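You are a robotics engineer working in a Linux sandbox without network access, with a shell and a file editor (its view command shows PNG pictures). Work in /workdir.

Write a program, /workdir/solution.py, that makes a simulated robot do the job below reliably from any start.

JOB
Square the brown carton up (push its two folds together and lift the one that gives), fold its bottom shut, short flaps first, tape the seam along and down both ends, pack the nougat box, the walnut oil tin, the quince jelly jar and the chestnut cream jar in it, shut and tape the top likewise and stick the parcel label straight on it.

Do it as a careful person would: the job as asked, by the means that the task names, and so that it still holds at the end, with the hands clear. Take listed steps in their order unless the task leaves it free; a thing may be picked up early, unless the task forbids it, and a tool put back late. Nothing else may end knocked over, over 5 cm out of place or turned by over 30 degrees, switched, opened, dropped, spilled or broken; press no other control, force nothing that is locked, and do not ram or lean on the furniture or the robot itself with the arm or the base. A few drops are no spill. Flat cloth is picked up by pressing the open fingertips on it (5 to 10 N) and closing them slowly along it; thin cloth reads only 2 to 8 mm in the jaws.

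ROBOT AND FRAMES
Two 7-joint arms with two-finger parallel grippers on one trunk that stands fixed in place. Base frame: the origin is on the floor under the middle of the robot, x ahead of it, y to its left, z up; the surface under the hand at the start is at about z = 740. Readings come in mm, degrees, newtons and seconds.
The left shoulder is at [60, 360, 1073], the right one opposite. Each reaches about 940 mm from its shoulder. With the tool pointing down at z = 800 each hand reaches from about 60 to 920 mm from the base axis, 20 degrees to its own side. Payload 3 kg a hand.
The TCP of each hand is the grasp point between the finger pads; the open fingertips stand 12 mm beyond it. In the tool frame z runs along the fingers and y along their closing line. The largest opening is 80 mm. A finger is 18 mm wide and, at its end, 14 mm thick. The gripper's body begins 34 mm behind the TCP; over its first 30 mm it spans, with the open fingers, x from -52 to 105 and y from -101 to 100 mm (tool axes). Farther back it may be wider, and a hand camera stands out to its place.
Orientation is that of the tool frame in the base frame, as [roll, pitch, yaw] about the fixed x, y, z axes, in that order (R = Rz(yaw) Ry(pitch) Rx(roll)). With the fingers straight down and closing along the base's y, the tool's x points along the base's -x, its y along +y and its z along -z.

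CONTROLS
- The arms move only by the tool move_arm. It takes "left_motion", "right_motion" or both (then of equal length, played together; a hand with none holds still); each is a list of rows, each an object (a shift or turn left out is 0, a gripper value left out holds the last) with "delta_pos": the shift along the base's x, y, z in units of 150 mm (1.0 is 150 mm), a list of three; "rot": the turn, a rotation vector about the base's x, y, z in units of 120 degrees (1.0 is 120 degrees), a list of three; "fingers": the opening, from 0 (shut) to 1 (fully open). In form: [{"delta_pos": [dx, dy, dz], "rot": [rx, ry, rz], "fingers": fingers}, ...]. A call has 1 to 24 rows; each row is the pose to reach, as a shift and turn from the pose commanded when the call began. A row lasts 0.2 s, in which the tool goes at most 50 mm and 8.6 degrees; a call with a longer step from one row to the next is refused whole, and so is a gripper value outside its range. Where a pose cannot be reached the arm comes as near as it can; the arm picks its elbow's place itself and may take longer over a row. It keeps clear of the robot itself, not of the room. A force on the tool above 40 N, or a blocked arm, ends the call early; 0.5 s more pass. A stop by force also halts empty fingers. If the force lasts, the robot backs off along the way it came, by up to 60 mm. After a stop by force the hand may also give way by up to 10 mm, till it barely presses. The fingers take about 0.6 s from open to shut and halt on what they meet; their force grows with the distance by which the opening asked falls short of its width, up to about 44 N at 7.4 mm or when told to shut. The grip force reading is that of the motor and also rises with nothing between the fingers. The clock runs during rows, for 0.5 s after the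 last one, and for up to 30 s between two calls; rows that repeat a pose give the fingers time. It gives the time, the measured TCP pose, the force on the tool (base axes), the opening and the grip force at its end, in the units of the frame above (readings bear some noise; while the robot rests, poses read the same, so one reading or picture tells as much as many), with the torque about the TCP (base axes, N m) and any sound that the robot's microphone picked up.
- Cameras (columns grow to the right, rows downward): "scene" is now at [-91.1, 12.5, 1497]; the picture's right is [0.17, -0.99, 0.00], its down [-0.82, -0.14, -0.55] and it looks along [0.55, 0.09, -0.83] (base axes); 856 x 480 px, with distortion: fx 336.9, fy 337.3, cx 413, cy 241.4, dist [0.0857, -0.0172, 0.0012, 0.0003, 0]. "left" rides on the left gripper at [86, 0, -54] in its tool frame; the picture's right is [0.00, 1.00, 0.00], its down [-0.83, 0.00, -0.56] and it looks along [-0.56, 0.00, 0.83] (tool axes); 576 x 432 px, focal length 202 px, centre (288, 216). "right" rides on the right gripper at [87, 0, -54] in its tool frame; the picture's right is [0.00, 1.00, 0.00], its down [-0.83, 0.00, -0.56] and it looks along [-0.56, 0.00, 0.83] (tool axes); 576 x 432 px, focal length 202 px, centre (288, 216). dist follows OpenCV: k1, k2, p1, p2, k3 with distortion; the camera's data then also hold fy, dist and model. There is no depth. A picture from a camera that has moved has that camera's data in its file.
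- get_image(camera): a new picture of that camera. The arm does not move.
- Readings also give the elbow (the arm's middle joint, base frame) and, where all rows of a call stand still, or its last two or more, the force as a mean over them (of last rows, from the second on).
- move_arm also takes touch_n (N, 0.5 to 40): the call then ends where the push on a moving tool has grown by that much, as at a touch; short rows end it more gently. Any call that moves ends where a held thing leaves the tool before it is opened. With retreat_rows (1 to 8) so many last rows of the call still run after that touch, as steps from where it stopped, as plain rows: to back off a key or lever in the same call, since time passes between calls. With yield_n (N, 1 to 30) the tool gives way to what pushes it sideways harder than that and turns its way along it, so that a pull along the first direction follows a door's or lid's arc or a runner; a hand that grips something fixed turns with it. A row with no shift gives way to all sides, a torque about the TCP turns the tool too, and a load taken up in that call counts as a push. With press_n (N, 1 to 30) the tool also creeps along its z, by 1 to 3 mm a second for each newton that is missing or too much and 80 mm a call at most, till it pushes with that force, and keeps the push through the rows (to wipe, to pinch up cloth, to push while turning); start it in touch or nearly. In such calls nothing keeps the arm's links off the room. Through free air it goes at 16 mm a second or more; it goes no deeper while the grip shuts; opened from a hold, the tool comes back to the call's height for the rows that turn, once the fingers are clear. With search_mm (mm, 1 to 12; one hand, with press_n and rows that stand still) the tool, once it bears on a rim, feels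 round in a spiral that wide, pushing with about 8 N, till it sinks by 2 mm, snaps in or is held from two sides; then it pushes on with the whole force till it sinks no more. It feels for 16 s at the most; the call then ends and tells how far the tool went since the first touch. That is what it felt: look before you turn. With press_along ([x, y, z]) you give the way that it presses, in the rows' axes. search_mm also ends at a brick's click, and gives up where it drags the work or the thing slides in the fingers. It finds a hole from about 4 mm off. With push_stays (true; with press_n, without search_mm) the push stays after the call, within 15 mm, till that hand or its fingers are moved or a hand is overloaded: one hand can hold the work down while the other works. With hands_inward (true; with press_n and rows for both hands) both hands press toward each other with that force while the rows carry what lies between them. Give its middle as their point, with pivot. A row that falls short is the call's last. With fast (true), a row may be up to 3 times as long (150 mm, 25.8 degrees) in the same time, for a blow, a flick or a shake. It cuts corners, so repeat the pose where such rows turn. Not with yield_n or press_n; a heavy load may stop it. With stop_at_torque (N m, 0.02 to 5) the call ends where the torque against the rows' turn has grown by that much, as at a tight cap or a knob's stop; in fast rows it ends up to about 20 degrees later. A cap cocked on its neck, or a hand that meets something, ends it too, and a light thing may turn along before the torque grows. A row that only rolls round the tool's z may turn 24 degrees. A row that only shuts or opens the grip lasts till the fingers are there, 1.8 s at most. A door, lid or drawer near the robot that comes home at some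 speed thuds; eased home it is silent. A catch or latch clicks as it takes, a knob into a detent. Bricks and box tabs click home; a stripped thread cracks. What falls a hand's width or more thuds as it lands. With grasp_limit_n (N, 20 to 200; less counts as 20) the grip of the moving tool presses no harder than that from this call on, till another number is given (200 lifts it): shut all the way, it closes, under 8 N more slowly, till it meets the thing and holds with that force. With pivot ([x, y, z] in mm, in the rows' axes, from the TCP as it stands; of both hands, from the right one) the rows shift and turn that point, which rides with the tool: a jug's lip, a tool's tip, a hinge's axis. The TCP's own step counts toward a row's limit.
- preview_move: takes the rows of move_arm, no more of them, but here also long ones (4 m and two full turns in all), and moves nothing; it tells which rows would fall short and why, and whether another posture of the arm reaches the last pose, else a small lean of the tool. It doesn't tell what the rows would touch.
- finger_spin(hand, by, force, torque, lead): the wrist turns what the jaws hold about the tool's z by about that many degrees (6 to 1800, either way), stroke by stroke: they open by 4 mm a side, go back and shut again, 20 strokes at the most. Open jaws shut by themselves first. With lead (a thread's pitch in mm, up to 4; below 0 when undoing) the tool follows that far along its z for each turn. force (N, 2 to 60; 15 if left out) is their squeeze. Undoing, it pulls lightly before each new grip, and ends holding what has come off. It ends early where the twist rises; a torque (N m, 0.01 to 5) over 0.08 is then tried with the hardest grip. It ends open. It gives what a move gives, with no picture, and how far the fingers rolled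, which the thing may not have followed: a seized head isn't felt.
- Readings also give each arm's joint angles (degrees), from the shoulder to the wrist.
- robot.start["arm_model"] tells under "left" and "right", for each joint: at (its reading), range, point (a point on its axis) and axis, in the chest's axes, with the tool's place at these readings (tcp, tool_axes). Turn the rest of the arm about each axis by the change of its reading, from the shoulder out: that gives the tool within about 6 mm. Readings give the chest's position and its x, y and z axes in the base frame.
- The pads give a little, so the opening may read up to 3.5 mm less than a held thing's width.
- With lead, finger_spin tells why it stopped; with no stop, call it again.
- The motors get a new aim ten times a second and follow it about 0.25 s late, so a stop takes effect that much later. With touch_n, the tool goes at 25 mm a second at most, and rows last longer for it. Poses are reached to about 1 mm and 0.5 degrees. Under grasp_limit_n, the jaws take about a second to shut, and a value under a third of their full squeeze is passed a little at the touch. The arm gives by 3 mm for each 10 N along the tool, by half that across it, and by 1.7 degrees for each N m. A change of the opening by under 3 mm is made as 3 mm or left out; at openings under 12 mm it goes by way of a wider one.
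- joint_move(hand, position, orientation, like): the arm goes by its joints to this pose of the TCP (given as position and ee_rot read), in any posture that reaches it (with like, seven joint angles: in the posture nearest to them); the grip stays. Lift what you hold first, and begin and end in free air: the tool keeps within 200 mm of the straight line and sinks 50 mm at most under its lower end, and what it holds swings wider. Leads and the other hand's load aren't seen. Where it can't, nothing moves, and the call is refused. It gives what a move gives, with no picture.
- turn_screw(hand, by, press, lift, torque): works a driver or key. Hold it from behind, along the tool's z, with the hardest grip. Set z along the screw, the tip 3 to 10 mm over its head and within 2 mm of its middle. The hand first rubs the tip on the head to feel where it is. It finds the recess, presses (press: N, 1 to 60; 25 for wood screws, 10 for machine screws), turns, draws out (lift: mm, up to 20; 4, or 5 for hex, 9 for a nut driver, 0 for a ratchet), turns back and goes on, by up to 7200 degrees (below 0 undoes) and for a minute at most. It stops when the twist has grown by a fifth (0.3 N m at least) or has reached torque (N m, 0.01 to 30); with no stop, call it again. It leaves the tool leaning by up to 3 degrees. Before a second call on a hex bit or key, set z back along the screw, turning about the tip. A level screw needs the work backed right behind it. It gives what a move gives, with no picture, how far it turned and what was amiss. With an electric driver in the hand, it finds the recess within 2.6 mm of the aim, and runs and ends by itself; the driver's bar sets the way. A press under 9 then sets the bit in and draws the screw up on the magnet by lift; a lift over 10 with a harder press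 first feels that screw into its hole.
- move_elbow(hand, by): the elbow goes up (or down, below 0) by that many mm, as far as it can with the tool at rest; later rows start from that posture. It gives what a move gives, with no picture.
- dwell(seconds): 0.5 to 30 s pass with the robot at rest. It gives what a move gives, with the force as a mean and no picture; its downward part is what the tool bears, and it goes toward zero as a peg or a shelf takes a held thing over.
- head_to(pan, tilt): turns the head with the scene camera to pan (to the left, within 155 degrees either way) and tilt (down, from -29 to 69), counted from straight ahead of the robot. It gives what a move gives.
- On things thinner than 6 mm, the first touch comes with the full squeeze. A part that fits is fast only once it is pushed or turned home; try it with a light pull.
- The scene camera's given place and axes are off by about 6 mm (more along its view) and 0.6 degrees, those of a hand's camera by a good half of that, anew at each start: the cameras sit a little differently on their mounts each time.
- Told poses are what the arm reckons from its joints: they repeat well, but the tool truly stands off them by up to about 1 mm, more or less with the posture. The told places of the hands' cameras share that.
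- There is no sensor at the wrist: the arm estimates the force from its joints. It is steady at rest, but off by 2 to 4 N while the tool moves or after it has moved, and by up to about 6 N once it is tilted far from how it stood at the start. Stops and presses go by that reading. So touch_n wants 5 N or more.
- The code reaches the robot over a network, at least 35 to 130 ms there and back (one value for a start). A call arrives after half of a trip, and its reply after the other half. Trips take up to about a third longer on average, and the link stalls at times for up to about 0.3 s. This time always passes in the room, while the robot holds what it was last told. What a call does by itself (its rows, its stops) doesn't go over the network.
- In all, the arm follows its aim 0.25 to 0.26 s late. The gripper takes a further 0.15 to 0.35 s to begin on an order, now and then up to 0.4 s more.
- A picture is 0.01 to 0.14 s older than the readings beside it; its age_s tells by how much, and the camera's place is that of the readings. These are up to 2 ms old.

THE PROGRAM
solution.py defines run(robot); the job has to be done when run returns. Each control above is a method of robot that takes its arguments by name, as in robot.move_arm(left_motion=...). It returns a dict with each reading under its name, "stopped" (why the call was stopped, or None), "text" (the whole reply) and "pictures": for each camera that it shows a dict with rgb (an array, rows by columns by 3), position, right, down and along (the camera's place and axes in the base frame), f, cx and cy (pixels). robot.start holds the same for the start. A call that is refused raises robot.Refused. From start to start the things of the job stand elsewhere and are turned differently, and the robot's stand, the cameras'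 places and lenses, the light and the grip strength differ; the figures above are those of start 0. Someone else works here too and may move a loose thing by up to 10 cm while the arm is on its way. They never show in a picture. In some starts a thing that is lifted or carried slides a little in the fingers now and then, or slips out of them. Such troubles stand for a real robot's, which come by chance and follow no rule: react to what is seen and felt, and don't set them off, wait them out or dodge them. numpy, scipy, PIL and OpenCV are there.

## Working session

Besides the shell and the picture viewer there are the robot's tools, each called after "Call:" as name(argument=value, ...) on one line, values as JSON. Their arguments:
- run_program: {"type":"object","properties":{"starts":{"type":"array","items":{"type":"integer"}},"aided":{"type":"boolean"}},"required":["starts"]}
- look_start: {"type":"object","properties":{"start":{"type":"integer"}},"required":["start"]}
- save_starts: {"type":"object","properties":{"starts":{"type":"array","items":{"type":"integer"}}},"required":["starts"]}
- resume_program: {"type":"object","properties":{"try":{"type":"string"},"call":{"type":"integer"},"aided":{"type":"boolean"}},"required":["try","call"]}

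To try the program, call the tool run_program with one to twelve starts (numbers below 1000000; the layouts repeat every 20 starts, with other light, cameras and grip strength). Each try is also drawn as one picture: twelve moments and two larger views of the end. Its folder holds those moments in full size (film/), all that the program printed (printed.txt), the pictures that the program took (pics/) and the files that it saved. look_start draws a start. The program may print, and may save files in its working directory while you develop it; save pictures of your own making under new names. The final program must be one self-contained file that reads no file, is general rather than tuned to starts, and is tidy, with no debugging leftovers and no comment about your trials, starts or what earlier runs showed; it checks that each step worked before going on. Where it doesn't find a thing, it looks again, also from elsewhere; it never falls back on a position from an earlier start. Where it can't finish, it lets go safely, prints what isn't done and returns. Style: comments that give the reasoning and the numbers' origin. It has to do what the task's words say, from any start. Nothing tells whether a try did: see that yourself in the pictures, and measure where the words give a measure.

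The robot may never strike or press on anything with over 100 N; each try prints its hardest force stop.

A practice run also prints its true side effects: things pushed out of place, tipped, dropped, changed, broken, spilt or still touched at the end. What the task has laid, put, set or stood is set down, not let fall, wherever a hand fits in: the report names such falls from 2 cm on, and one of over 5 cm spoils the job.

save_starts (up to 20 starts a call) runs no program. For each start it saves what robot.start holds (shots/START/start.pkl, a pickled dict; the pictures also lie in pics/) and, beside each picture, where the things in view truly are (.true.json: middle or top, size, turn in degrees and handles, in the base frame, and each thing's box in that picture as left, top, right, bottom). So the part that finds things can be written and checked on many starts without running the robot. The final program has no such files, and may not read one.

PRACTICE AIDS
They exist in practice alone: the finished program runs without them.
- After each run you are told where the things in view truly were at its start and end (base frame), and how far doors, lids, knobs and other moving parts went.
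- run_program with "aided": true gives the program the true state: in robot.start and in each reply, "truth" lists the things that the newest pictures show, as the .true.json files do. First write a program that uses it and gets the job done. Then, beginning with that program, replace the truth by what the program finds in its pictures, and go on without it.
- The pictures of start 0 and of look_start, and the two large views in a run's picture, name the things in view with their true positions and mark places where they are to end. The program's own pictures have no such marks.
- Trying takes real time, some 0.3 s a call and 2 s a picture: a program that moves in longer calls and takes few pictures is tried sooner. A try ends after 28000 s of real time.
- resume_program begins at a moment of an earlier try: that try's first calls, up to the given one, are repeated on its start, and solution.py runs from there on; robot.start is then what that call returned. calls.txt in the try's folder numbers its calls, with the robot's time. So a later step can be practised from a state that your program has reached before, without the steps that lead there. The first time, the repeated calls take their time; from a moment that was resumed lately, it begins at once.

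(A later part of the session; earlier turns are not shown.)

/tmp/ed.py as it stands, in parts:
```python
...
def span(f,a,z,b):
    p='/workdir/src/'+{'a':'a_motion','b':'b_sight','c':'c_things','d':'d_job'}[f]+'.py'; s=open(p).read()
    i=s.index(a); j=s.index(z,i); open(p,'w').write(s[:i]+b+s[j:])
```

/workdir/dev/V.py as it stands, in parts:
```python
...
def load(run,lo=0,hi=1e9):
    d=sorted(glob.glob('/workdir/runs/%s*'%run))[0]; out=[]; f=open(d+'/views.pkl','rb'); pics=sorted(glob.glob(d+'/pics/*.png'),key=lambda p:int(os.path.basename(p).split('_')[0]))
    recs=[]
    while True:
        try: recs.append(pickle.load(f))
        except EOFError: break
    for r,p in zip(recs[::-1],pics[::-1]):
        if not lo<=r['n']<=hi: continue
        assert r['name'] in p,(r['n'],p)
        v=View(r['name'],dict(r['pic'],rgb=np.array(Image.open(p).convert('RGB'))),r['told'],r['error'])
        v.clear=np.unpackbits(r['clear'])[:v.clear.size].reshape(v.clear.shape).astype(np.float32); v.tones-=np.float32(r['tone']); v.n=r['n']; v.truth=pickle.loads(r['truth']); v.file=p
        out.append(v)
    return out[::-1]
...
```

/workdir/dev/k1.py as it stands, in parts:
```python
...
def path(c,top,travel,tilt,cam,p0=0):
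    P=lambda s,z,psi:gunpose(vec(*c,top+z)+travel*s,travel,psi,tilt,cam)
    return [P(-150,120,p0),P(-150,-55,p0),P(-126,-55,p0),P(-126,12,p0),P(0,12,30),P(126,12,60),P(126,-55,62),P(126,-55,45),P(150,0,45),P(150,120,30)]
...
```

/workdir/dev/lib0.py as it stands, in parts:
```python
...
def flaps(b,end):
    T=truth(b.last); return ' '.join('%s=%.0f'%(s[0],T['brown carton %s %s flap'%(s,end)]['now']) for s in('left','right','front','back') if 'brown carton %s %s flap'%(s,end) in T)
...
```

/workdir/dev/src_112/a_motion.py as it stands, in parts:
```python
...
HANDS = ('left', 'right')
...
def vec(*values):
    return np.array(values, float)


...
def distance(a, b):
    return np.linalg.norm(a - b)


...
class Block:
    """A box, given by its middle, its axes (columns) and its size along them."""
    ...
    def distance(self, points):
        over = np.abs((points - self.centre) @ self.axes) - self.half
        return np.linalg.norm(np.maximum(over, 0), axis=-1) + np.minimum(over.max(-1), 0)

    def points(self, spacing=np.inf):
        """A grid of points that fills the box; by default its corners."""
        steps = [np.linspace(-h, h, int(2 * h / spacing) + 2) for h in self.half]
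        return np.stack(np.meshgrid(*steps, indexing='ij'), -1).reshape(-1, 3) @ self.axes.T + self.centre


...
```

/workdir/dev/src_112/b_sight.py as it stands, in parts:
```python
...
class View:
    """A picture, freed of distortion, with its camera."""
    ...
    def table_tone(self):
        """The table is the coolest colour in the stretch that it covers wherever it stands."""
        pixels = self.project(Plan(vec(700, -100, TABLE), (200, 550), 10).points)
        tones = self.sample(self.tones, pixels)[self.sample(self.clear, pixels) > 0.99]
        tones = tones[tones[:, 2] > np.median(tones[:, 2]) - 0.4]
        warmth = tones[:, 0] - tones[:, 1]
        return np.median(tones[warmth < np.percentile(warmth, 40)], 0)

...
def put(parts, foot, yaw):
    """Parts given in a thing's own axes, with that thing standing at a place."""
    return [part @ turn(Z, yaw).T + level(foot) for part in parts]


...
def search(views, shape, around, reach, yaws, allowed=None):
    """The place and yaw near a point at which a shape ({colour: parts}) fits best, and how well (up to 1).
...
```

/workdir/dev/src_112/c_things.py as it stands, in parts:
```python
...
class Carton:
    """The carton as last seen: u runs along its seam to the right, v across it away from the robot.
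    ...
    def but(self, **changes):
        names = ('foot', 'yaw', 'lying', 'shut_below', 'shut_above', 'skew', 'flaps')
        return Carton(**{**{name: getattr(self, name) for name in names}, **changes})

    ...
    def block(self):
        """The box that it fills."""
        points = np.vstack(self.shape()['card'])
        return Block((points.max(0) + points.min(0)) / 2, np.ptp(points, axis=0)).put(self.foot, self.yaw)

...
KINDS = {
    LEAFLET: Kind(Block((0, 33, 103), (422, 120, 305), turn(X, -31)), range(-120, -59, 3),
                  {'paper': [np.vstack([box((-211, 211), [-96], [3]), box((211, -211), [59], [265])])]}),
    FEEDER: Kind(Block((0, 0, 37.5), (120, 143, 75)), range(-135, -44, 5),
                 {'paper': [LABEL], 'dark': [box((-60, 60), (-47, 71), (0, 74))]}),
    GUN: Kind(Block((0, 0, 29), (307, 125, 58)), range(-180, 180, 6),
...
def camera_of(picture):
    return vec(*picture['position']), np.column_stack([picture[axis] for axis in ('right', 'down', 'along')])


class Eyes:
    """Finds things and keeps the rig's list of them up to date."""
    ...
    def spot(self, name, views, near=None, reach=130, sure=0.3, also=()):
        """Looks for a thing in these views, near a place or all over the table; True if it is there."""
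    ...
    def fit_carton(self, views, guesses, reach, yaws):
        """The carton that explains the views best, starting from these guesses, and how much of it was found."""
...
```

View /workdir/v/a.png

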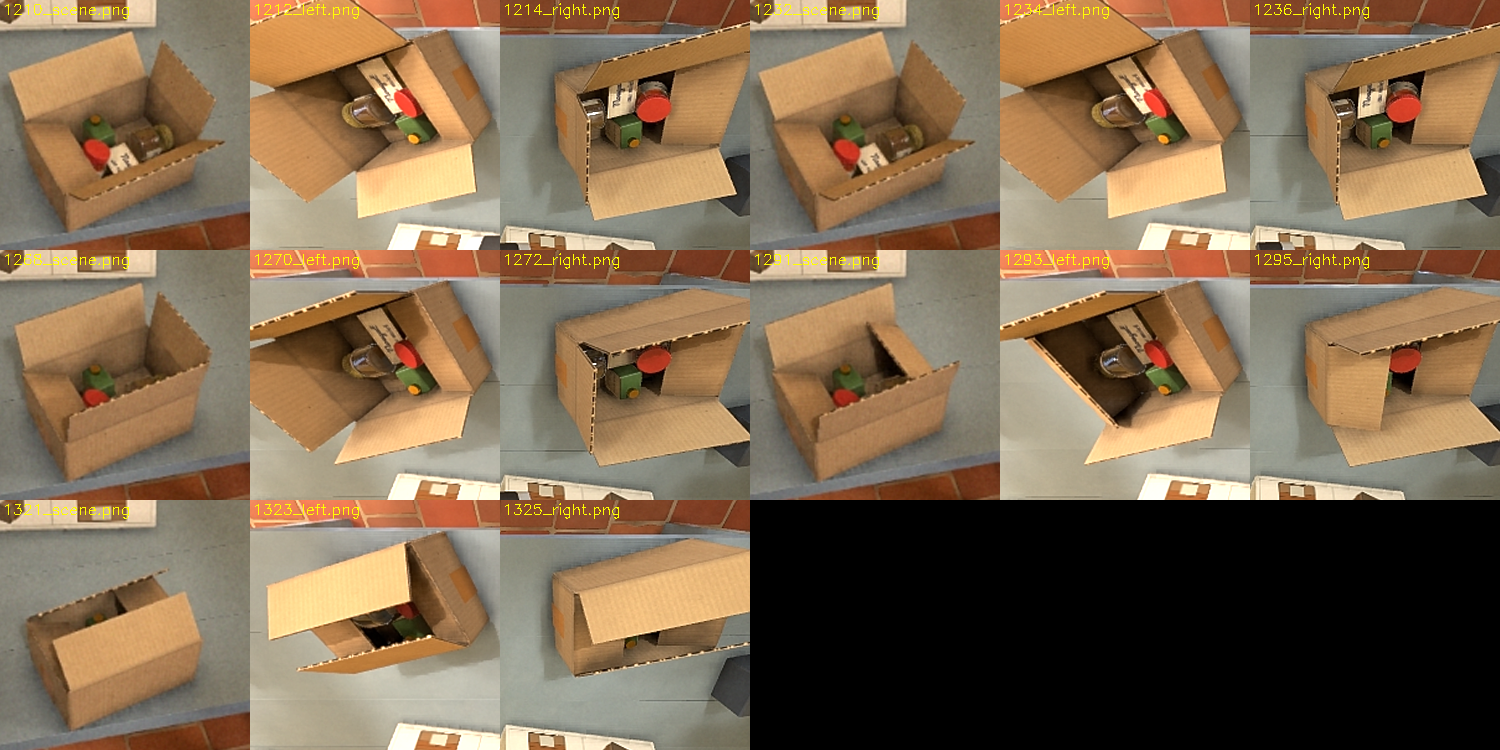

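```bash
cd /workdir; sed -n 615,838p src/d_job.py; sed -n 1,68p src/c_things.py; sed -n 1,14p dev/flaptest.py
```

```text
    # -------------------------------------------------------------------------------------------------- folding

    def fold(self):
        """Shuts the upper flaps, short ones first. Left alone, they spring back to about 55 and 40 degrees."""
        def long_ones_in(c):
            return min(c.flap('front'), c.flap('back')) > 25

        self.achieve('fold the short flaps', lambda c: long_ones_in(c) or min(c.flap('left'), c.flap('right')) > 42,
                     self.fold_short)
        self.achieve('fold the long flaps', long_ones_in, self.fold_long)

    def fold_short(self, carton):
        """The fingertips press on a flap's free edge and take it along its arc, past level."""
        rig, R = self.rig, leaning(-carton.v, carton.v, 20)
        self.expected = [carton.but(skew=90, flaps=np.where([0, 1, 0, 1], 56, carton.flaps))]
        arcs = [[place(carton.on_flap(side, a, 76) - 3 * carton.wall(side)[2], R, EDGE)
                 for a in np.linspace(carton.flap(side), 110, 23)]
                for side in ('right', 'left') if carton.flap(side) < 48]
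        high = carton.middle[2] + 210
        rig.park('left')
        rig.prepare(fingers=0, right=sum(arcs, []))
        for arc in arcs:
            rig.move(right=[at_height(arc[0], high), shifted(arc[0], Z * 20)])
            rig.move(right=shifted(arc[0], Z * 6), step=5)
            down = (rig.feel('right', -Z, 5, 13) or 9) - 6
            note('  edge', down)
            arc = [shifted(pose, -Z * down * max(0, 1 - k / 8)) for k, pose in enumerate(arc)]
            rig.move(right=arc[1:], step=4)
            rig.move(right=arc[:9:-1] + [at_height(arc[10], high)], step=12)
            tr(rig, 'short')

    def fold_long(self, carton):
        """The open right hand holds both short flaps down till the front flap covers them; then the back one."""
        rig, u, v = self.rig, carton.u, carton.v
        self.expected = [carton.but(flaps=[42, 86, 42, 86])]
        R = leaning(-v, v, 20)
        rolled = turn(v, -14) @ R                           # one short flap after the other, so that they don't meet

        def on_left_flap(angle):
            return place(carton.on_flap('left', angle, 76, 0) + Z * CARD * sind(angle) + v * 2 - u * 9, rolled,
                         (-9, 54 * np.sign(rolled[:, 1] @ -u), 12))

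        def sweep(side, end, aside):
            """Fingers that lean out over a corner wedge the flap's edge inward, then press it down."""
            out = carton.wall(side)[2]
            R = leaning(unit(out + u * end), unit(out + u * end), 33)
            spot = tip(R, 0, -out - 2 * Z)
            way = [place(carton.on_flap(side, a, 74) + u * end * 88, R, spot * (0, 1, 1))
                   for a in np.linspace(min(carton.flap(side), 30) - 5, 45, 8)]
            way += [place(carton.on_flap(side, a, np.interp(a, [55, 90], [67, 60])) + u * end * 88, R, spot)
                    for a in (55, 65, 75, 85, 90)]
            return [shifted(way[0], u * end * aside + Z * 60), shifted(way[0], Z * 20 + out * 10)] + way + [
                shifted(way[-1], -Z * 2)]

        hold = [on_left_flap(a) for a in (54, 62, 70)] + [place(carton.middle + v * 2 + Z * 50.5, R, EDGE)]
        front, back = sweep('front', -1, 200), sweep('back', 1, 50)
        rig.park('left')
        rig.prepare(fingers=80, right=hold)
        rig.move(right=shifted(hold[0], Z * 25))
        rig.move(right=hold, step=5, swing=3)
        tr(rig, 'held')
        rig.prepare(fingers=0, left=front[:11])
        rig.move(left=front[:2])
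        rig.move(left=front[2:11], step=5)
        rig.slide('right', Z * 100 + v * 30, step=15)
        rig.move(left=front[11:], step=4)
        rig.slide('right', u * 150 + Z * 50)
        rig.prepare(fingers=0, right=back)
        rig.move(right=back[:2])
        rig.move(right=back[2:], step=5)
        tr(rig, 'shut')
        rig.move(left=front[:8:-1], right=back[:8:-1], step=8)
        rig.move(left=[shifted(front[9], Z * 40), front[0]], right=[shifted(back[9], Z * 40), back[0]])

    # --------------------------------------------------------------------------------------------------- taping

    def shift(self, carton, foot, yaw):
        """One stroke that turns the standing carton between the open hands towards a yaw.

        Before and after, they push it towards a place, across the walls that they touch. The left hand is at ease
        on walls that face between 70 and 160 degrees, so a half turn takes three strokes.
        """
        rig, wanted = self.rig, yaw - carton.yaw
        facing = [(wrap(carton.yaw + 90 * k), half) for k, half in enumerate((113.5, 78.5) * 2)]
        by, normal, half = max(((np.clip(a + wanted, 70, 160) - a, a, half) for a, half in facing if 62 < a < 168),
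                               key=lambda stroke: stroke[0] * np.sign(wanted))
        normals = np.array([heading(normal), heading(normal + by)])
        before, after = normals * np.linalg.solve(normals @ normals.T + 0.02 * np.eye(2),
                                                  normals @ (foot - carton.foot))[:, None]
        turns = round((carton.yaw + by + 60) / 180)         # the walls are named anew as the back comes to the front
        self.expected = [carton.but(foot=carton.foot + before + after, yaw=carton.yaw + by - 180 * turns,
                                    flaps=np.roll(carton.flaps, 2 * turns))]
        note('  stroke', carton.foot, carton.yaw, by, normal)

        def stroke(start, camera):
            def at(share, gap, moved):
                out = heading(start + by * share)
                R = leaning(out * camera, out, 10)
                return place(carton.top - Z * 32 + moved + out * (half + gap), R, tip(R, 0, -out))

            return ([at(0, 20, Z * 80), at(0, 20, 0), at(0, -1.5, 0)]
                    + [at(share, -1.5, before) for share in np.linspace(0, 1, 7)]
                    + [at(1, gap, before + after + Z * up) for gap, up in ((-1.5, 0), (14, 0), (14, 80))])

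        # Once the top is shut, the right hand's camera may also stand in over it.
        options = [{'left': stroke(normal, 1), 'right': stroke(normal + 180, camera)}
                   for camera in ((-1, 1) if carton.shut_above else (1,))]
        ways, = self.best((ways,) for ways in options if rig.room(ways['right'], hand_points(80)) > 3)
        rig.prepare(fingers=80, **ways)
        rig.move_in_legs(ways, {1: 45, 2: 12, 3: 4, 4: 10, 7: 10, 10: 10, 11: 10, 13: 20}, swing=4)

    @staticmethod
    def roller_at(carton, grip, out, up, tilt=35):
        """The hand that holds the roller so far right of the seam's middle and above it, the gun tilted back."""
        axes = turn(carton.v, tilt) @ np.column_stack([-Z, carton.u, -carton.v])
        return compose(place(carton.top + carton.u * out + Z * up, axes, ROLLER), grip)

    def taping_ways(self, carton, stand):
        """Ways from a grip on the gun to the carton's end, as low as things allow, and on along the strip."""
        pick, load = on_gun(stand, WORK_GRIP), load_points(KINDS[GUN].body, WORK_GRIP)
        strip = [self.roller_at(carton, WORK_GRIP, *spot) for spot in (
            (190, 0), (150, -TAB), (126, -TAB), (126, 12), (110, 12, 15), (-25, 12, 15), (-5, 112, 25), (180, 70),
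            (190, 0))]
        for lift in (40, 120, 250) * int(self.rig.room(strip, load, GUN) > 0):
            for lead in swings(shifted(pick, Z * lift), strip[0]):
                if self.rig.room(lead, load, GUN, [carton.block(), TABLE_TOP]) > 5:
                    yield 'right', 60, [pick] + lead + strip[1:] + lead[1::-1] + [pick]

    def tape(self):
        """Two strips that overlap in the middle; each runs up an end wall and along the seam."""
        # The right arm, so near its own shoulder, needs the seam turned a little to the left.
        also = [self.gun_home] if self.carton.shut_below else []
        x = self.carton.foot[0]
        foot = self.free_place(vec(x, np.interp(x, [380, 460], [-100, -170])), CIRCLE, FOOTING * 0.9, also=also)
        foot = self.carton.foot if foot is None else foot
        self.rig.park('left')
        _, yaw, self.gun_stand, _ = self.best(
            ('right', yaw, stand, way) for stand in [self.gun_stand] + self.gun_stands() for yaw in (-60, -50, -70, -40)
            for _, _, way in self.taping_ways(self.carton.but(foot=(x, foot[1]), yaw=yaw), stand))
        note('tape at', foot, yaw, self.gun_stand)
        if not self.gun_at(self.gun_stand, 50):
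            self.move_gun([self.gun_stand])

        def go_on(carton):
            eyes, top, u, v = self.eyes, carton.top, carton.u, carton.v
            if strips and not eyes.taped(eyes.views, top - u * 45, top - u * 105, v):
                return self.shift(carton, foot, yaw - 180)
            if abs(carton.yaw - yaw) > 6:
                return self.shift(carton, foot, yaw)
            self.lay_strip(carton)
            if GUN in eyes.lost:                            # it may lie where the hand goes next
                self.move_gun([self.gun_stand])
            edge = top + u * (HALF_LONG + CARD)
            near, far = eyes.glance('right', edge + u * 60 + Z * 95, u), eyes.overview(carton.foot)
            beside = near + [view for view in far if view.name == 'right']            # only these see the end wall
            if eyes.taped(near + far, top, edge - u * 8, v) and eyes.taped(beside, edge - Z * 8, edge - Z * 42, v):
                strips.append(carton)
                self.carton = carton.but(shut_above=True)

        strips = []
        self.achieve('tape the seam', lambda c: len(strips) == 2, go_on, tries=11)

    def hold_shut(self, carton):
        """The open left hand presses both long flaps down at the left end, one after the other."""
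        rig, u, v = self.rig, carton.u, carton.v
        R, spot = leaning(u, -u, 25), carton.top - u * 80
        rolled = turn(u, 14) @ R
        way = [place(spot + v * (78 - 76 * sind(a) + CARD * cosd(a)) + Z * (76 * cosd(a) + up), rolled,
                     (-9, 40 * np.sign(rolled[:, 1] @ v), 12)) for a, up in ((28, 21), (28, -16), (46, -12))]
        way += [place(spot + Z * 25, R, EDGE), place(spot, R, EDGE)]
        rig.prepare(fingers=80, left=way)
        rig.move(left=way[0])
        rig.move(left=way[1:], step=5, swing=3)
        rig.slide('left', -Z * 7, step=2)                   # the arm gives: this is about 12 N
        tr(rig, 'hold')

    def lay_strip(self, carton):
        rig, u = self.rig, carton.u
        if GUN in self.eyes.lost:
            raise Cramped('the tape gun is not at hand')
        self.expected = [carton.but(shut_above=True)]
        rig.park('right')
        self.hold_shut(carton)

        def look():
            """The gun may slide or swing in the fingers; it is steered by where it is now."""
            nonlocal grip
            grip = slipped(grip, self.eyes.gun_in_hand(grip, lying) - lying)
            self.pick = compose(compose(way[0], inverse(WORK_GRIP)), grip)
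            gun_truth(rig, grip)

        def at(*spot):
            return self.roller_at(carton, grip, *spot)

        with self.gun_mishaps():
            way = self.take(GUN, lambda gun: self.best(self.taping_ways(carton, (gun.foot, gun.yaw))))[2]
            grip, lying = WORK_GRIP, self.eyes.gun_in_hand(WORK_GRIP)
            rig.move(right=way[1], step=8)
            rig.move(right=way[2:4], step=20, swing=6)
            look()
            if grip[1][:, 2] @ WORK_GRIP[1][:, 2] < cosd(12):
                raise Trouble('the tape gun has swung too far in the fingers')
            # Tape is laid wherever the roller presses with 4 N or more, so both faces are found by touch.
            rig.move(right=at(150, -TAB), step=20)
            rig.move(right=at(132, -TAB), step=5)
            wall = 132 - (rig.feel('right', -u, 5, 17) or 13) - 1
            note('  wall', wall)
            rig.move(right=at(wall, -4), step=4)
            rig.move(right=[at(132, -2), at(130, 20), at(108, 20, 15)], step=6)
            look()
            rig.move(right=at(108, 20, 15), step=6)
            top = 20 - (rig.feel('right', -Z, 6, 17) or 13)
            note('  top', top)
            rig.move(right=at(-25, top, 15), step=5)
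            rig.move(right=at(-5, 112, 25), step=15)        # the tape parts as the gun is lifted
            look()
            rig.move(right=way[-5:-1], step=20, swing=6)
            self.set_gun_down(self.pick)
            self.pick = None
            rig.slide('left', Z * 25, step=8)
            rig.rise('left')

    # --------------------------------------------------------------------------------------------- turning over


# ------------------------------------------------------------------------------------------------------ things
# Sizes are in mm, as measured on the things themselves. Heights count from the table.

CARD, FLAP = 3.5, 75.5           # the card's thickness and a flap's length
HALF_LONG, HALF_SHORT = 110, 75  # half the carton's inside
SIDES = ('front', 'right', 'back', 'left')                  # the walls as the robot sees them; front and back are long


class Carton:
    """The carton as last seen: u runs along its seam to the right, v across it away from the robot.

    It lies on a long wall, its upper flaps towards the robot, or stands on its lower flaps, open or shut. skew is
    the angle between its walls (2 when flat); flaps are the upper flaps' angles, from 0 (upright) inward.
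    """

    def __init__(self, foot, yaw, lying, shut_below=False, shut_above=False, skew=90, flaps=(0, 0, 0, 0)):
        self.foot, self.yaw, self.lying, self.skew = level(foot), yaw, lying, skew
        self.shut_below, self.shut_above, self.flaps = shut_below, shut_above, vec(*[90] * 4 if shut_above else flaps)
        self.u, self.v = heading(yaw), heading(yaw + 90)
        self.axes = np.column_stack([self.u, Z, -self.v] if lying else [self.u, self.v, Z])
        self.middle = self.foot + Z * (CARD + HALF_SHORT * sind(skew) if lying else 52.3 if shut_below else 126)
        self.top = self.middle + Z * (51 + CARD)            # the middle of the seam, once shut

    def but(self, **changes):
        names = ('foot', 'yaw', 'lying', 'shut_below', 'shut_above', 'skew', 'flaps')
        return Carton(**{**{name: getattr(self, name) for name in names}, **changes})

    def wall(self, side):
        """The middle of a wall's inner face, the way along it, its outward normal, half its length and height."""
        k, across = SIDES.index(side), self.axes @ heading(self.skew)
        sign = 1 if k < 2 else -1
        if k % 2:
            return (self.middle + sign * HALF_LONG * self.u, across, sign * np.cross(across, self.axes[:, 2]),
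                    HALF_SHORT, 47)                         # a short flap shuts under the long ones
        return self.middle - sign * HALF_SHORT * across, self.u, -sign * self.axes[:, 1], HALF_LONG, 51

    def flap(self, side):
        return self.flaps[SIDES.index(side)]

    def on_flap(self, side, angle, length=FLAP, depth=CARD):
        """A point on the middle line of an upper flap, so far from its hinge and outside its inner face."""
        middle, _, out, _, height = self.wall(side)
        return middle + self.axes[:, 2] * (height + length * cosd(angle) + depth * sind(angle)) + out * (
            depth * cosd(angle) - length * sind(angle))

    def block(self):
        """The box that it fills."""
        points = np.vstack(self.shape()['card'])
        return Block((points.max(0) + points.min(0)) / 2, np.ptp(points, axis=0)).put(self.foot, self.yaw)

    def parts(self):
        parts, up = [], self.axes[:, 2]
        for side, upper in zip(SIDES, self.flaps):
            middle, along, out, half, height = self.wall(side)
            parts.append(middle + box((-half, half), (0, CARD), (-height, height)) @ np.array([along, out, up]))
            for end, angle in ((up, upper), (-up, 90 * self.shut_below)):
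                axes = np.array([along, out * cosd(angle) + end * sind(angle), end * cosd(angle) - out * sind(angle)])
                parts.append(middle + end * height + box((CARD - half, half - CARD), (0, CARD), (0, FLAP)) @ axes)
        return parts

    def shape(self):
        """Its looks in its own axes."""
        return {'card': [part - Z * TABLE for part in self.but(foot=(0, 0), yaw=0).parts()]}


# A kind of thing: the box that it fills, the yaws that it may have, and its looks.
Kind = namedtuple('Kind', 'body yaws shape')
exec(open('/workdir/dev/V.py').read())
from multiprocessing import Pool
cv2.setNumThreads(1)
C=pickle.load(open('/workdir/dev/flapcorpus.pkl','rb'))
def views(tri):
    out=[]
    for r,p in tri:
        v=View(r['name'],dict(r['pic'],rgb=np.array(Image.open(p).convert('RGB'))),r['told'],r['error'])
        v.clear=np.unpackbits(r['clear'])[:v.clear.size].reshape(v.clear.shape).astype(np.float32); v.tones-=np.float32(r['tone']); v.n=r['n']; out.append(v)
    return out
A=np.arange(-90,91,6)
def fill(v,parts):
    f=np.zeros(v.clear.shape,np.uint8)
    for part in parts: cv2.fillConvexPoly(f,cv2.convexHull(np.int32(np.round(v.project(part)*8))),1,shift=3)
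```

```bash
cd /workdir; cat dev/rs dev/final; cat dev/aid.py | cut -c1-220; cat dev/t_jar.py | head -30; awk '$1>=880 && $1<=896{printf "%s:%s:%s ",$1,$2,substr($4,1,5)}' runs/113_start153/calls.txt
```

```text
#!/usr/bin/env python3
# rs [TRYDIR STEP] [until=K] : builds the development solution.py, optionally resuming from a checkpoint
import sys,glob,pickle,base64,os
os.chdir('/workdir')
s=''.join(open(f).read() for f in sorted(glob.glob(os.environ.get('SRC','src')+'/[a-d]_*.py'))+['dev/aid.py'])
a=[x for x in sys.argv[1:] if '=' not in x]
for x in sys.argv[1:]:
    if '=' in x: s+='\n%s=%s\n'%(x.split("=")[0].upper(),x.split("=",1)[1])
if a:
    d=sorted(glob.glob('runs/%s*'%a[0]))[0]; raw=open(f'{d}/ck_{a[1]}.pkl','rb').read()
    s+='\nRESUME=%r\n'%base64.b64encode(raw); print(os.path.basename(d),'call',pickle.loads(raw)['n'])
open('solution.py','w').write(s); compile(s,'solution.py','exec')
#!/usr/bin/env python3
# builds the clean solution.py
import glob,re,os
os.chdir('/workdir')
s=''.join(open(f).read() for f in sorted(glob.glob('src/[a-e]_*.py')))
s=re.sub(r'(?m)^ *(note|tr|gun_truth|good_truth|label_truth|gun_note)\(.*\n','',s)
open('solution.py','w').write(s); compile(s,'solution.py','exec')
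print(len(s.split('\n')),'lines; long:',[i+1 for i,l in enumerate(s.split('\n')) if len(l)>120])

# ---- development aids
import re, pickle, time, traceback, warnings, base64
warnings.filterwarnings('ignore')
np.set_printoptions(precision=1,suppress=True,linewidth=200)
LOG=open('log.txt','w'); KNOWN={}; DATA=[]; RESUME=None; ROBOT=[None]
def note(*a):
    print(*a,file=LOG); LOG.flush()
def truth(rep):
    t=rep.get('truth') or []
    if isinstance(t,dict): t=t['things']
    return {x['name']:x for x in t}
def true_carton(like):
    """the true carton in the stance of like"""
    g=lambda n:vec(*KNOWN['brown carton'+n]['centre'])
    l,r,f,k=g(' left wall'),g(' right wall'),g(''),g(' back wall'); mid=(l+r+f+k)/4
    u=heading(KNOWN['brown carton']['yaw']); u=u if u@like.u>0 else -u
    c=like.but(foot=mid,yaw=like.yaw+wrap(bearing(u)-like.yaw)); skew=KNOWN['brown carton left wall']['now']
    flaps=[]
    for side in SIDES:
        m,_,out,_,h=c.but(skew=skew).wall(side); p=m+c.axes[:,2]*(h+20)
        n=min((n for n in KNOWN if n.endswith(' flap')),key=lambda n:np.linalg.norm(vec(*KNOWN[n]['centre'])-p))
        flaps.append(KNOWN[n]['now'])
    return c.but(skew=skew,flaps=flaps)
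def versus(eyes,name,got):
    try:
        if name=='carton':
            t=true_carton(got); return 'ERR',(got.foot-t.foot)[:2],round(got.yaw-t.yaw,1),round(got.skew-t.skew,1),got.flaps-t.flaps
        t=KNOWN[{'tape gun':'red tape gun'}.get(name,name)]; p=vec(*t['centre'][:2])
        if name==FEEDER: p=p-heading(t['yaw']+90)[:2]*12.4
        return 'ERR',got[:2]-p,0 if 'jar' in name else round(wrap(got[2]-t['yaw'],180),1)
    except KeyError: return ()
class Counted:
    def __init__(s,r,n=0): s.r=r; s.n=n; s.start=r.start; s.Refused=r.Refused; KNOWN.update(truth(r.start))
    def __getattr__(s,k):
        def f(**kw):
            assert s.n<CAP,"call cap"; out=getattr(s.r,k)(**kw); s.n+=1; s.last=out; T=truth(out)
            for n,t in T.items():
                if n in KNOWN and 'carton' not in n and np.linalg.norm(vec(*t['centre'])-KNOWN[n]['centre'])>12 and abs(t['centre'][2]-KNOWN[n]['centre'][2])<2 and t['foot_top_z'][0]<742: note('  MOVED #%d'%s.n,n,KNOWN[n
            KNOWN.update(T)
            for l in out['text'].split('\n'):
                if l.startswith('heard') and not re.fullmatch(r'heard:( rip,?)+',l): note('  #%d'%s.n,l[:80])
            if out.get('stopped'): note('  #%d STOP'%s.n,out['stopped'][:150])
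            return out
        return f
_view=Eyes.view
def _saving(self,name):
    v=_view(self,name); p=self.rig.robot.last['pictures'][name]
    DATA.append(dict(n=self.rig.robot.n,name=name,told=v.told,error=v.error.copy(),tone=self.table_tones[name],clear=np.packbits(v.clear>0.5),truth=pickle.dumps(KNOWN),pic={k:x for k,x in p.items() if k!='rgb'}))
    with open('views.pkl','ab') as f: pickle.dump(DATA[-1],f)
    return v
Eyes.view=_saving
def tr(rig,tag=''):
    f=KNOWN.get('brown carton'); fl=' / '.join(' '.join('%s%.0f'%(s[0],KNOWN.get('brown carton %s %s flap'%(s,end),{'now':0})['now']) for s in SIDES) for end in('bottom','top')) if f else ''
    note('   ',tag,'#%d'%rig.robot.n,f and (KNOWN['brown carton left wall']['now'],f['centre'],f['yaw'],f['tilt']),fl,'L',rig.force('left').round(),'R',rig.force('right').round())

def gun_truth(rig,grip):
    g=KNOWN.get('red tape gun')
    if g:
        p,R=compose(rig.pose('right'),inverse(grip)); c,h=(R.T@(vec(*x)-p)-Z*29 for x in(g['centre'],g['handles'][0]))
        note('    gun in hand: centre err',c,'roller side err %.1f'%(c[2]+(c[2]-h[2])*141.5/93),rig.force('right').round())
def good_truth(rig,carton,name):
    g=KNOWN.get(name)
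    if g: note('    packed',name,turn(Z,-carton.yaw)@(vec(*g['centre'])-carton.foot),g['yaw'],g['tilt'],g['foot_top_z'])
def label_truth(rig,tag):
    l=KNOWN.get('parcel label')
    if l: note('    label',tag,l['centre'],l['yaw'],l['tilt'],l['foot_top_z'],rig.force('left').round())
def save_job(job,k):
    e=job.eyes; B=lambda b:b and dict(b.__dict__)
    pickle.dump(dict(n=job.rig.robot.n,k=k,start={a:b for a,b in job.rig.robot.first.items() if a not in('pictures','truth')},things={n:B(b) for n,b in job.things.items()},
        table=B(e.table),errors=e.errors,tones=e.table_tones,mounts=e.mounts,home=B(job.gun_home),stand=job.gun_stand,station=job.station,known=KNOWN,
        carton={n:getattr(job.carton,n) for n in('foot','yaw','lying','shut_below','shut_above','skew','flaps')}),open('ck_%d.pkl'%k,'wb'))
def boot(robot):
    r=Counted(robot); r.first=robot.start
    if not RESUME: return Job(r),0
    S=pickle.loads(base64.b64decode(RESUME)); r.n=S['n']; r.first=S['start']; KNOWN.update(S['known'])
    def B(d):
        b=Block.__new__(Block); b.stance=0; b.__dict__.update(d); return b
    r.start={**S['start'],**r.dwell(seconds=.5)}; r.start['arm_model']=S['start']['arm_model']
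    r.start['pictures']={h:dict(position=X,right=X,down=Y,along=Z) for h in HANDS}
    job=Job(r); e=job.eyes; job.things.update({n:B(d) for n,d in S['things'].items()})
    e.table,e.errors,e.table_tones,e.mounts=B(S['table']),S['errors'],S['tones'],S['mounts']
    job.gun_home,job.station,job.carton=B(S["home"]),S["station"],Carton(**S['carton'])
    job.gun_stand=S.get('stand') or (job.things[GUN].foot,job.things[GUN].yaw); job.things['oddments']=Block((250,-535,60),(110,170,120)).put(e.table.foot,0)
    if CALL:
        r.get_image(camera='scene')
        r.n=CALL+1; job.carton=true_carton(job.carton.but(**STANCE))
    for n in FIX: t=KNOWN[n]; job.things[n]=KINDS[n].body.put(t['centre'],t['yaw'])
    job.carton=e.carton(job.carton)
    return job,S['k']
CAP=2300; UNTIL=99; CALL=0; STANCE={}; FIX=[]
def run(robot):
    t0=time.time(); job=None
    try:
        job,first=boot(robot)
        for k,(what,step) in enumerate(job.steps()):
            if k<first: continue
            if k>=UNTIL: return
            note('==',k,what,'#%d'%job.rig.robot.n,'%.0fs'%(time.time()-t0)); step(); save_job(job,k+1)
        job.tidy_up(); note('DONE #%d'%job.rig.robot.n,'%.0fs'%(time.time()-t0),job.rig.reply.get('t'))
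    except Trouble as e: note('GAVE UP',e)
    except Exception: note(traceback.format_exc()[-900:])
def gun_note(rig,tag):
    g=KNOWN.get('red tape gun')
    if g: note('    gun',tag,'#%d'%rig.robot.n,g['centre'],g['yaw'],g['tilt'],g['foot_top_z'],rig.aim['right'][0],rig.force('right').round(),rig.width('right'))

def topple(job,name,rng):
    rig=job.rig
    def ch(thing):
        def opts():
            for hand in HANDS:
                for o,g in sorted(job.grips(name,thing,PACKING[name])[:8],key=lambda x:rng.random()):
                    spot=job.free_place(vec(rng.uniform(400,560),rng.uniform(-100,350)),drum(0,0,90,[10]),drum(0,0,120,[0]),but=[name],also=[job.carton.block()])
                    if spot is None: continue
                    R=turn(g[1][:,1],rng.choice([-50,50]))@g[1]
                    yield hand,o,[g,shifted(g,Z*100),(level(spot,900),R),(level(spot,830),R)]
        return job.best(opts())
    rig.park(*HANDS); hand,o,way=job.take(name,ch)
    rig.move(step=25,**{hand:way[1:]}); rig.grip(hand,80); rig.call('dwell',seconds=3); job.back_off()
    job.things[name]=KINDS[name].body.put(way[-1][0],0); job.eyes.lost.add(name)
    job.eyes.overview(way[-1][0],200); g=KNOWN[name]
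    note('FELL',name,g['centre'],g['yaw'],g['tilt'],g['foot_top_z'],'#%d'%rig.robot.n)
def run(robot):
    job,_=boot(robot); job.survey(); job.eyes.screen=job.carton.block().points(50)
    rng=np.random.default_rng(int(abs(job.carton.foot[0]*100)))
    for name in (QUINCE,CHESTNUT):
        try:
            topple(job,name,rng)
            for k in range(4):
                t=job.eyes.find(name,job.eyes.overview(job.things[name].foot,250)); g=KNOWN[name]
                note('SEEN',t.stance,t.foot[:2],round(t.yaw),'true',g['centre'],g['yaw'],g['tilt'],'#%d'%job.rig.robot.n)
                if not t.stance: break
                try: job.set_aside(name,vec(job.station[0],job.station[1]+280,740),job.carton.block().points(25))
                except Trouble as e: note('TROUBLE',e)
                job.back_off()
880:1590.5:move_ 881:1592.9:move_ 882:1595.5:move_ 883:1598.2:move_ 884:1600.8:move_ 885:1601.9:dwell 886:1602.0:get_i 887:1603.1:dwell 888:1603.1:get_i 889:1604.2:dwell 890:1604.3:get_i 891:1611.0:joint 892:1612.5:move_ 893:1616.2:joint 894:1617.8:move_ 895:1620.7:joint 896:1622.1:move_ 
```

```bash
cd /workdir; cat dev/V.py | cut -c1-200; cat > dev/off.py <<'E'
exec(open('/workdir/dev/V.py').read())
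import json,re,os
cv2.setNumThreads(1)
def seq(d):
    L=sorted((int(os.path.basename(p).split('_')[0]),os.path.basename(p).split('_')[1][:-4],p) for p in glob.glob(d+'/pics/*.png'))
    G=[];i=0
    while i<len(L):
        if i+2<len(L) and [x[1] for x in L[i:i+3]]==['scene','left','right'] and L[i+2][0]-L[i][0]<=6: G.append(('T',L[i:i+3]));i+=3
        else: G.append(('S',L[i:i+1]));i+=1
    return G
def load(p,tones):
    j=json.load(open(p[:-4]+'.json')); j['rgb']=np.array(Image.open(p).convert('RGB')); name=p.split('_')[-1][:-4]
    v=View(name,j,camera_of(j),np.zeros(6))
    if name in HANDS: v.clear[268:]=0
    if name not in tones: tones[name]=v.table_tone()
    v.tones-=np.float32(tones[name]); v.n=int(os.path.basename(p).split('_')[0]); return v
def opened(d):
    G=seq(d); s=''.join(g[0] for g in G); tones={}
    for n,c,p in G[0][1]+G[1][1]+G[2][1]: load(p,tones)
    groups=[m.span() for m in re.finditer('S{5,}',s) if m.span()[0]>15]
    k=max(range(len(groups)-1),key=lambda i:groups[i+1][0]-groups[i][1])
    return G[groups[k][1]:groups[k+1][0]],tones
E
cat > dev/lean.py <<'E'
exec(open('/workdir/dev/off.py').read())
from multiprocessing import Pool
def one(d):
    G,tones=opened(d); first=[g[0] for g in G].index('S'); e=Eyes.__new__(Eyes); out=[]
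    for g in ([G[4],G[5]] if '153' not in d else G[4:9]):
        V=[load(p,tones) for _,_,p in g[1]]
        c,q=e.fit_carton(V,[Carton((480,-180),-90,lying=False,shut_below=True,flaps=(0,0,0,0) if not out else (-45,0,-45,0) if '153' not in d else (0,0,0,20))],200,np.arange(-28,29,4))
        out.append((V[0].n,round(c.yaw),c.flaps.round().astype(int).tolist(),round(q,2)))
    return d[-12:],first,out
with Pool(2) as p:
    for r in p.imap(one,sorted(glob.glob('/workdir/runs/113_start*'))): print(*r)
E
nproc; timeout 550 python3 dev/lean.py
```

```text
"""load the views of a run: views(run) -> list of (record, View)"""
import os,sys,glob,pickle
os.makedirs('/tmp/w',exist_ok=True); os.chdir('/tmp/w')
exec(open('/workdir/solution.py').read().split('\nRESUME=b')[0])
from PIL import Image
note=lambda *a:print(*a)
_vi=View.__init__
def _v2(v,name,pic,*a):
    _vi(v,name,pic,*a); v.rgb=np.clip(np.exp(np.dstack([v.tones[...,0]+v.tones[...,2],v.tones[...,2],v.tones[...,1]+v.tones[...,2]]))-4,0,255)
View.__init__=_v2
def load(run,lo=0,hi=1e9):
    d=sorted(glob.glob('/workdir/runs/%s*'%run))[0]; out=[]; f=open(d+'/views.pkl','rb'); pics=sorted(glob.glob(d+'/pics/*.png'),key=lambda p:int(os.path.basename(p).split('_')[0]))
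    recs=[]
    while True:
        try: recs.append(pickle.load(f))
        except EOFError: break
    for r,p in zip(recs[::-1],pics[::-1]):
        if not lo<=r['n']<=hi: continue
        assert r['name'] in p,(r['n'],p)
        v=View(r['name'],dict(r['pic'],rgb=np.array(Image.open(p).convert('RGB'))),r['told'],r['error'])
        v.clear=np.unpackbits(r['clear'])[:v.clear.size].reshape(v.clear.shape).astype(np.float32); v.tones-=np.float32(r['tone']); v.n=r['n']; v.truth=pickle.loads(r['truth']); v.file=p
        out.append(v)
    return out[::-1]
def crop(v,p,r=40,k=4,colour=None,parts=None):
    c=v.project(np.array([p]))[0]; M=np.float32([[k,0,k*(r-c[0])],[0,k,k*(r-c[1])]])
    im=cv2.warpAffine(v.rgb,M,(2*r*k,2*r*k),flags=cv2.INTER_CUBIC).clip(0,255).astype(np.uint8)
    for part in parts or []:
        q=v.project(part)*k+M[:,2]; cv2.polylines(im,[cv2.convexHull(np.int32(q))],True,(0,255,255),1)
    cv2.putText(im,'%s %s'%(getattr(v,'n',''),v.name),(2,12),0,.4,(255,255,255))
    if colour: im=np.vstack([im,np.repeat((cv2.warpAffine(v.mask(colour)*(.3+.7*v.clear),M,(2*r*k,2*r*k))*255).astype(np.uint8)[...,None],3,2)])
    return im
def sheet(ims,name='a',cols=6):
    ims=list(ims)
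    while len(ims)%cols and len(ims)>cols: ims.append(ims[0]*0)
    Image.fromarray(np.vstack([np.hstack(ims[i:i+cols]) for i in range(0,len(ims),cols)])).save('/workdir/v/%s.png'%name)
import json
def start_views(n):
    s=pickle.load(open(f'/workdir/shots/{n}/start.pkl','rb')); T={}
    class R:
        start=s
        def dwell(r,**k): return s
        def get_image(r,camera): return s
    e=Eyes(Rig(R())); V=[_view(e,c) for c in CAMERAS]
    for f in glob.glob(f'/workdir/shots/{n}/pics/*.true.json'):
        t=json.load(open(f)); T.update({x['name']:x for x in (t['things'] if isinstance(t,dict) else t)})
    return e,V,T
2
113_start120 6 [(630, -88, [0, -3, -4, -2], np.float64(0.43)), (668, -91, [-50, -5, -45, -3], np.float64(0.46))]
113_start121 6 [(619, -90, [-2, 2, 2, 1], np.float64(0.63)), (657, -70, [-48, 3, -46, 6], np.float64(0.13))]
113_start122 6 [(576, -90, [0, -10, 1, 1], np.float64(0.68)), (614, -91, [-48, -10, -49, -3], np.float64(0.56))]
113_start124 6 [(571, -90, [0, 5, 0, -4], np.float32(0.65)), (609, -90, [-47, -4, -50, -4], np.float64(0.68))]
113_start125 7 [(620, -88, [-1, 0, 2, 2], np.float64(0.53)), (656, -88, [0, 1, -55, -1], np.float64(0.47))]
113_start126 6 [(578, -91, [0, -5, 0, -11], np.float64(0.54)), (616, -90, [-46, -10, -36, -10], np.float64(0.49))]
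113_start127 6 [(599, -88, [-1, 0, 3, 0], np.float64(0.43)), (637, -90, [-48, -8, -51, 1], np.float64(0.38))]
113_start132 6 [(578, -91, [0, 0, 2, 5], np.float64(0.55)), (616, -90, [-49, 0, -48, 3], np.float64(0.49))]
113_start150 6 [(739, -92, [0, 7, 7, -10], np.float64(0.55)), (777, -91, [-47, 1, -53, -3], np.float64(0.58))]
113_start153 9 [(931, -91, [0, 4, 3, 14], np.float64(0.53)), (972, -102, [1, 2, 1, 46], np.float64(0.59)), (1009, -89, [0, 6, 3, 45], np.float64(0.54)), (1051, -74, [-65, -1, 0, 47], np.float64(0.31)), (1088, -76, [-43, -9, -49, 61], np.float64(0.43))]
113_start155 6 [(645, -89, [0, 2, 2, -8], np.float64(0.68)), (684, -89, [-47, 2, -48, -9], np.float64(0.67))]
113_start159 6 [(663, -91, [-1, 7, 1, 0], np.float32(0.53)), (703, -91, [-52, -6, -46, -3], np.float64(0.51))]
```

```bash
cd /workdir; python3 - <<'E'
import glob,re,numpy as np
E=[];n=0
for f in sorted(glob.glob('runs/*/log.txt')):
    if int(f[5:8])<85: continue
    on=False
    for l in open(f):
        if l.startswith('=='): on='pack the goods' in l
        m=re.match(r'  carton \[(.*?)\].*ERR.*\[(.*?)\]$',l.strip('\n'))
        if on and m:
            a=np.array(m[1].split(),float)[4:]; e=np.array(m[2].split(),float); E.append(np.r_[a,a-e])
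E=np.array(E); print(len(E))
s=E[:,[1,3]].ravel(); t=E[:,[5,7]].ravel(); print('short est',np.percentile(s,[0,1,5,50,95,99,100]).round(),'true',np.percentile(t,[0,1,5,50,95,99,100]).round(),'err',np.percentile(s-t,[0,1,5,50,95,99,100]).round())
s=E[:,[0,2]].ravel(); t=E[:,[4,6]].ravel(); k=t<-38; print('long est',np.percentile(s[k],[0,1,5,50,95,99,100]).round())
E
cat > dev/tin125.py <<'E'
exec(open('/workdir/dev/off.py').read())
d='/workdir/runs/113_start125'; G,tones=opened(d)
for g in G:
    if g[0]=='T' and g[1][0][0] in(737,745,817):
        V=[load(p,tones) for _,_,p in g[1]]; e=Eyes.__new__(Eyes)
        c,q=e.fit_carton(V,[Carton((480,-180),-90,lying=False,shut_below=True,flaps=(-45,0,-45,0))],200,np.arange(-28,29,4)); print(c.foot,c.yaw)
        e.things={}; e.lost={TIN}; e.table=Block((0,0,0),(720,1400,2000)).put(vec(550,-200,0),0); e.screen=c.block().points(50)
        walls=c.but(shut_above=True).block()
        k=KINDS[TIN]; print('free',search(V,k.shape,vec(450,0,740),120,k.yaws), 'two',search(V[:2],k.shape,vec(450,0,740),120,k.yaws))
        print(e.spot(TIN,V,c.foot,300,.3,[walls]),e.things.get(TIN) and (e.things[TIN].foot,walls.distance(e.things[TIN].foot)))
E
python3 dev/tin125.py; sed -n 78,99p src/c_things.py; grep -n "^def search" -A34 src/b_sight.py
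```

```text
325
short est [-9. -7. -6. -2.  2.  2. 33.] true [-7. -6. -5. -0.  0.  1. 90.] err [-96.  -5.  -4.  -0.   2.   2.   4.]
long est [-55. -54. -51. -47. -40. -38. -37.]
[ 475.2856679  -369.20606313  740.        ] -89.80659715223135
free (array([570., -52., 740.]), 336, np.float32(0.007716902)) two (array([374., 120., 740.]), 312, np.float32(0.0036942107))
True (array([ 408.74418279, -217.45609186,  740.        ]), np.float64(36.072667686186776))
[ 475.41914127 -369.3666844   740.        ] -89.95450326549154
free (array([568., -52., 740.]), 348, np.float32(0.011288695)) two (array([366., 120., 740.]), 300, np.float32(0.0029464068))
True (array([ 409.11430734, -217.54968142,  740.        ]), np.float64(35.77495116883321))
[ 475.12561843 -370.236546    740.        ] -89.86826883656445
free (array([570., -52., 740.]), 348, np.float32(0.010185515)) two (array([556.,  90., 740.]), 264, np.float32(0.0024661054))
True (array([ 407.82031671, -218.21404137,  740.        ]), np.float64(35.84098874828484))
    FEEDER: Kind(Block((0, 0, 37.5), (120, 143, 75)), range(-135, -44, 5),
                 {'paper': [LABEL], 'dark': [box((-60, 60), (-47, 71), (0, 74))]}),
    GUN: Kind(Block((0, 0, 29), (307, 125, 58)), range(-180, 180, 6),
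              {'red': [box((-151, -22), (-28, -7), (12, 41)), HUB]}),
    NOUGAT: Kind(Block((0, 0, 17), (85, 45, 34)), range(0, 180, 6),
                 {'paper': [box((-42.5, 42.5), (-22.5, 22.5), (32, 34))]}),
    TIN: Kind(Block((0, 0, 33.5), (52, 36, 67)), range(0, 360, 12),
              {'green': list(box((-25, 25), (-17, 17), (0, 56))[TIN_FACES])}),
    QUINCE: Kind(Block((0, 0, 31), (48, 48, 62)), [0], {'red lid': [drum(0, 0, 22.7, (49, 62))]}),
    CHESTNUT: Kind(Block((0, 0, 31), (48, 48, 62)), [0], {'yellow': [drum(0, 0, 22, (50, 62))]}),
}


def tumbled(name, R, height, shape):
    """A thing turned by R about its middle, which is then at that height; shape gives its looks before the turn."""
    body = KINDS[name].body
    shape = {colour: [(part - body.centre) @ R.T + Z * height for part in parts] for colour, parts in shape.items()}
    return Kind(Block(Z * height, 2 * body.half, R), range(-180, 180, 6), shape)


# A thing that has slipped from the hand may come to rest in another stance than the usual one, which is the first.
# The gun may lie upturned, or stand on edge: on its tail and its roll, or on its tail and its roller.
176:def search(views, shape, around, reach, yaws, allowed=None):
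177-    """The place and yaw near a point at which a shape ({colour: parts}) fits best, and how well (up to 1).
178-
179-    The shape's outline is slid over the plan view: inside it the colour counts for, just outside against.
180-    """
181-    corners = np.vstack([part for parts in shape.values() for part in parts])
182-    size = np.linalg.norm(corners[:, :2], axis=1).max()
183-    cell, height = np.clip(size / 30, 2, 5), corners[:, 2].mean()
184-    span = cell * ((size + np.ptp(corners[:, 2]) + 25) // cell)
185-    reach = cell * (np.broadcast_to(reach, 2) // cell)
186-    small, large, spots = (Plan(level(around, TABLE + height), r, cell) for r in
187-                           ((span + 0.1,) * 2, reach + span + 0.1, reach + 0.1))
188-    plans = {(view, colour): large.of(view, colour) for view in views for colour in shape}
189-    veto = 0 if allowed is None else 9 * ~allowed(spots.points)
190-    best = (-np.inf, None, None)
191-    for yaw in yaws:
192-        score = seen = 0
193-        for (view, colour), (plan, clear) in plans.items():
194-            inside = small.shadow(view, put(shape[colour], around, yaw))
195-            rim = cv2.dilate(inside, np.ones((9, 9), np.uint8)) - inside
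196-            weights = np.float32(inside / max(inside.sum(), 1) - rim / max(rim.sum(), 1))
197-            score += cv2.matchTemplate(plan, weights, cv2.TM_CCORR)
198-            seen += cv2.matchTemplate(clear, np.abs(weights), cv2.TM_CCORR)
199-        score = score / np.maximum(seen / 2, len(shape)) - veto
200-        if score.max() > best[0]:
201-            best = score.max(), level(spots.points[np.unravel_index(score.argmax(), score.shape)]), yaw
202-    return best[1], best[2], best[0]
203-
204-
205-def adjust(views, shape_of, start, doubt, errors_of=None, reaches=(8, 5, 3, 3)):
206-    """Draws a shape's outline onto the edges in the pictures by adjusting the numbers that it depends on.
207-
208-    doubt says how far each number may be off. Gives the numbers and the share of the outline that was found.
209-    """
210-    def pixels_of(numbers):
```

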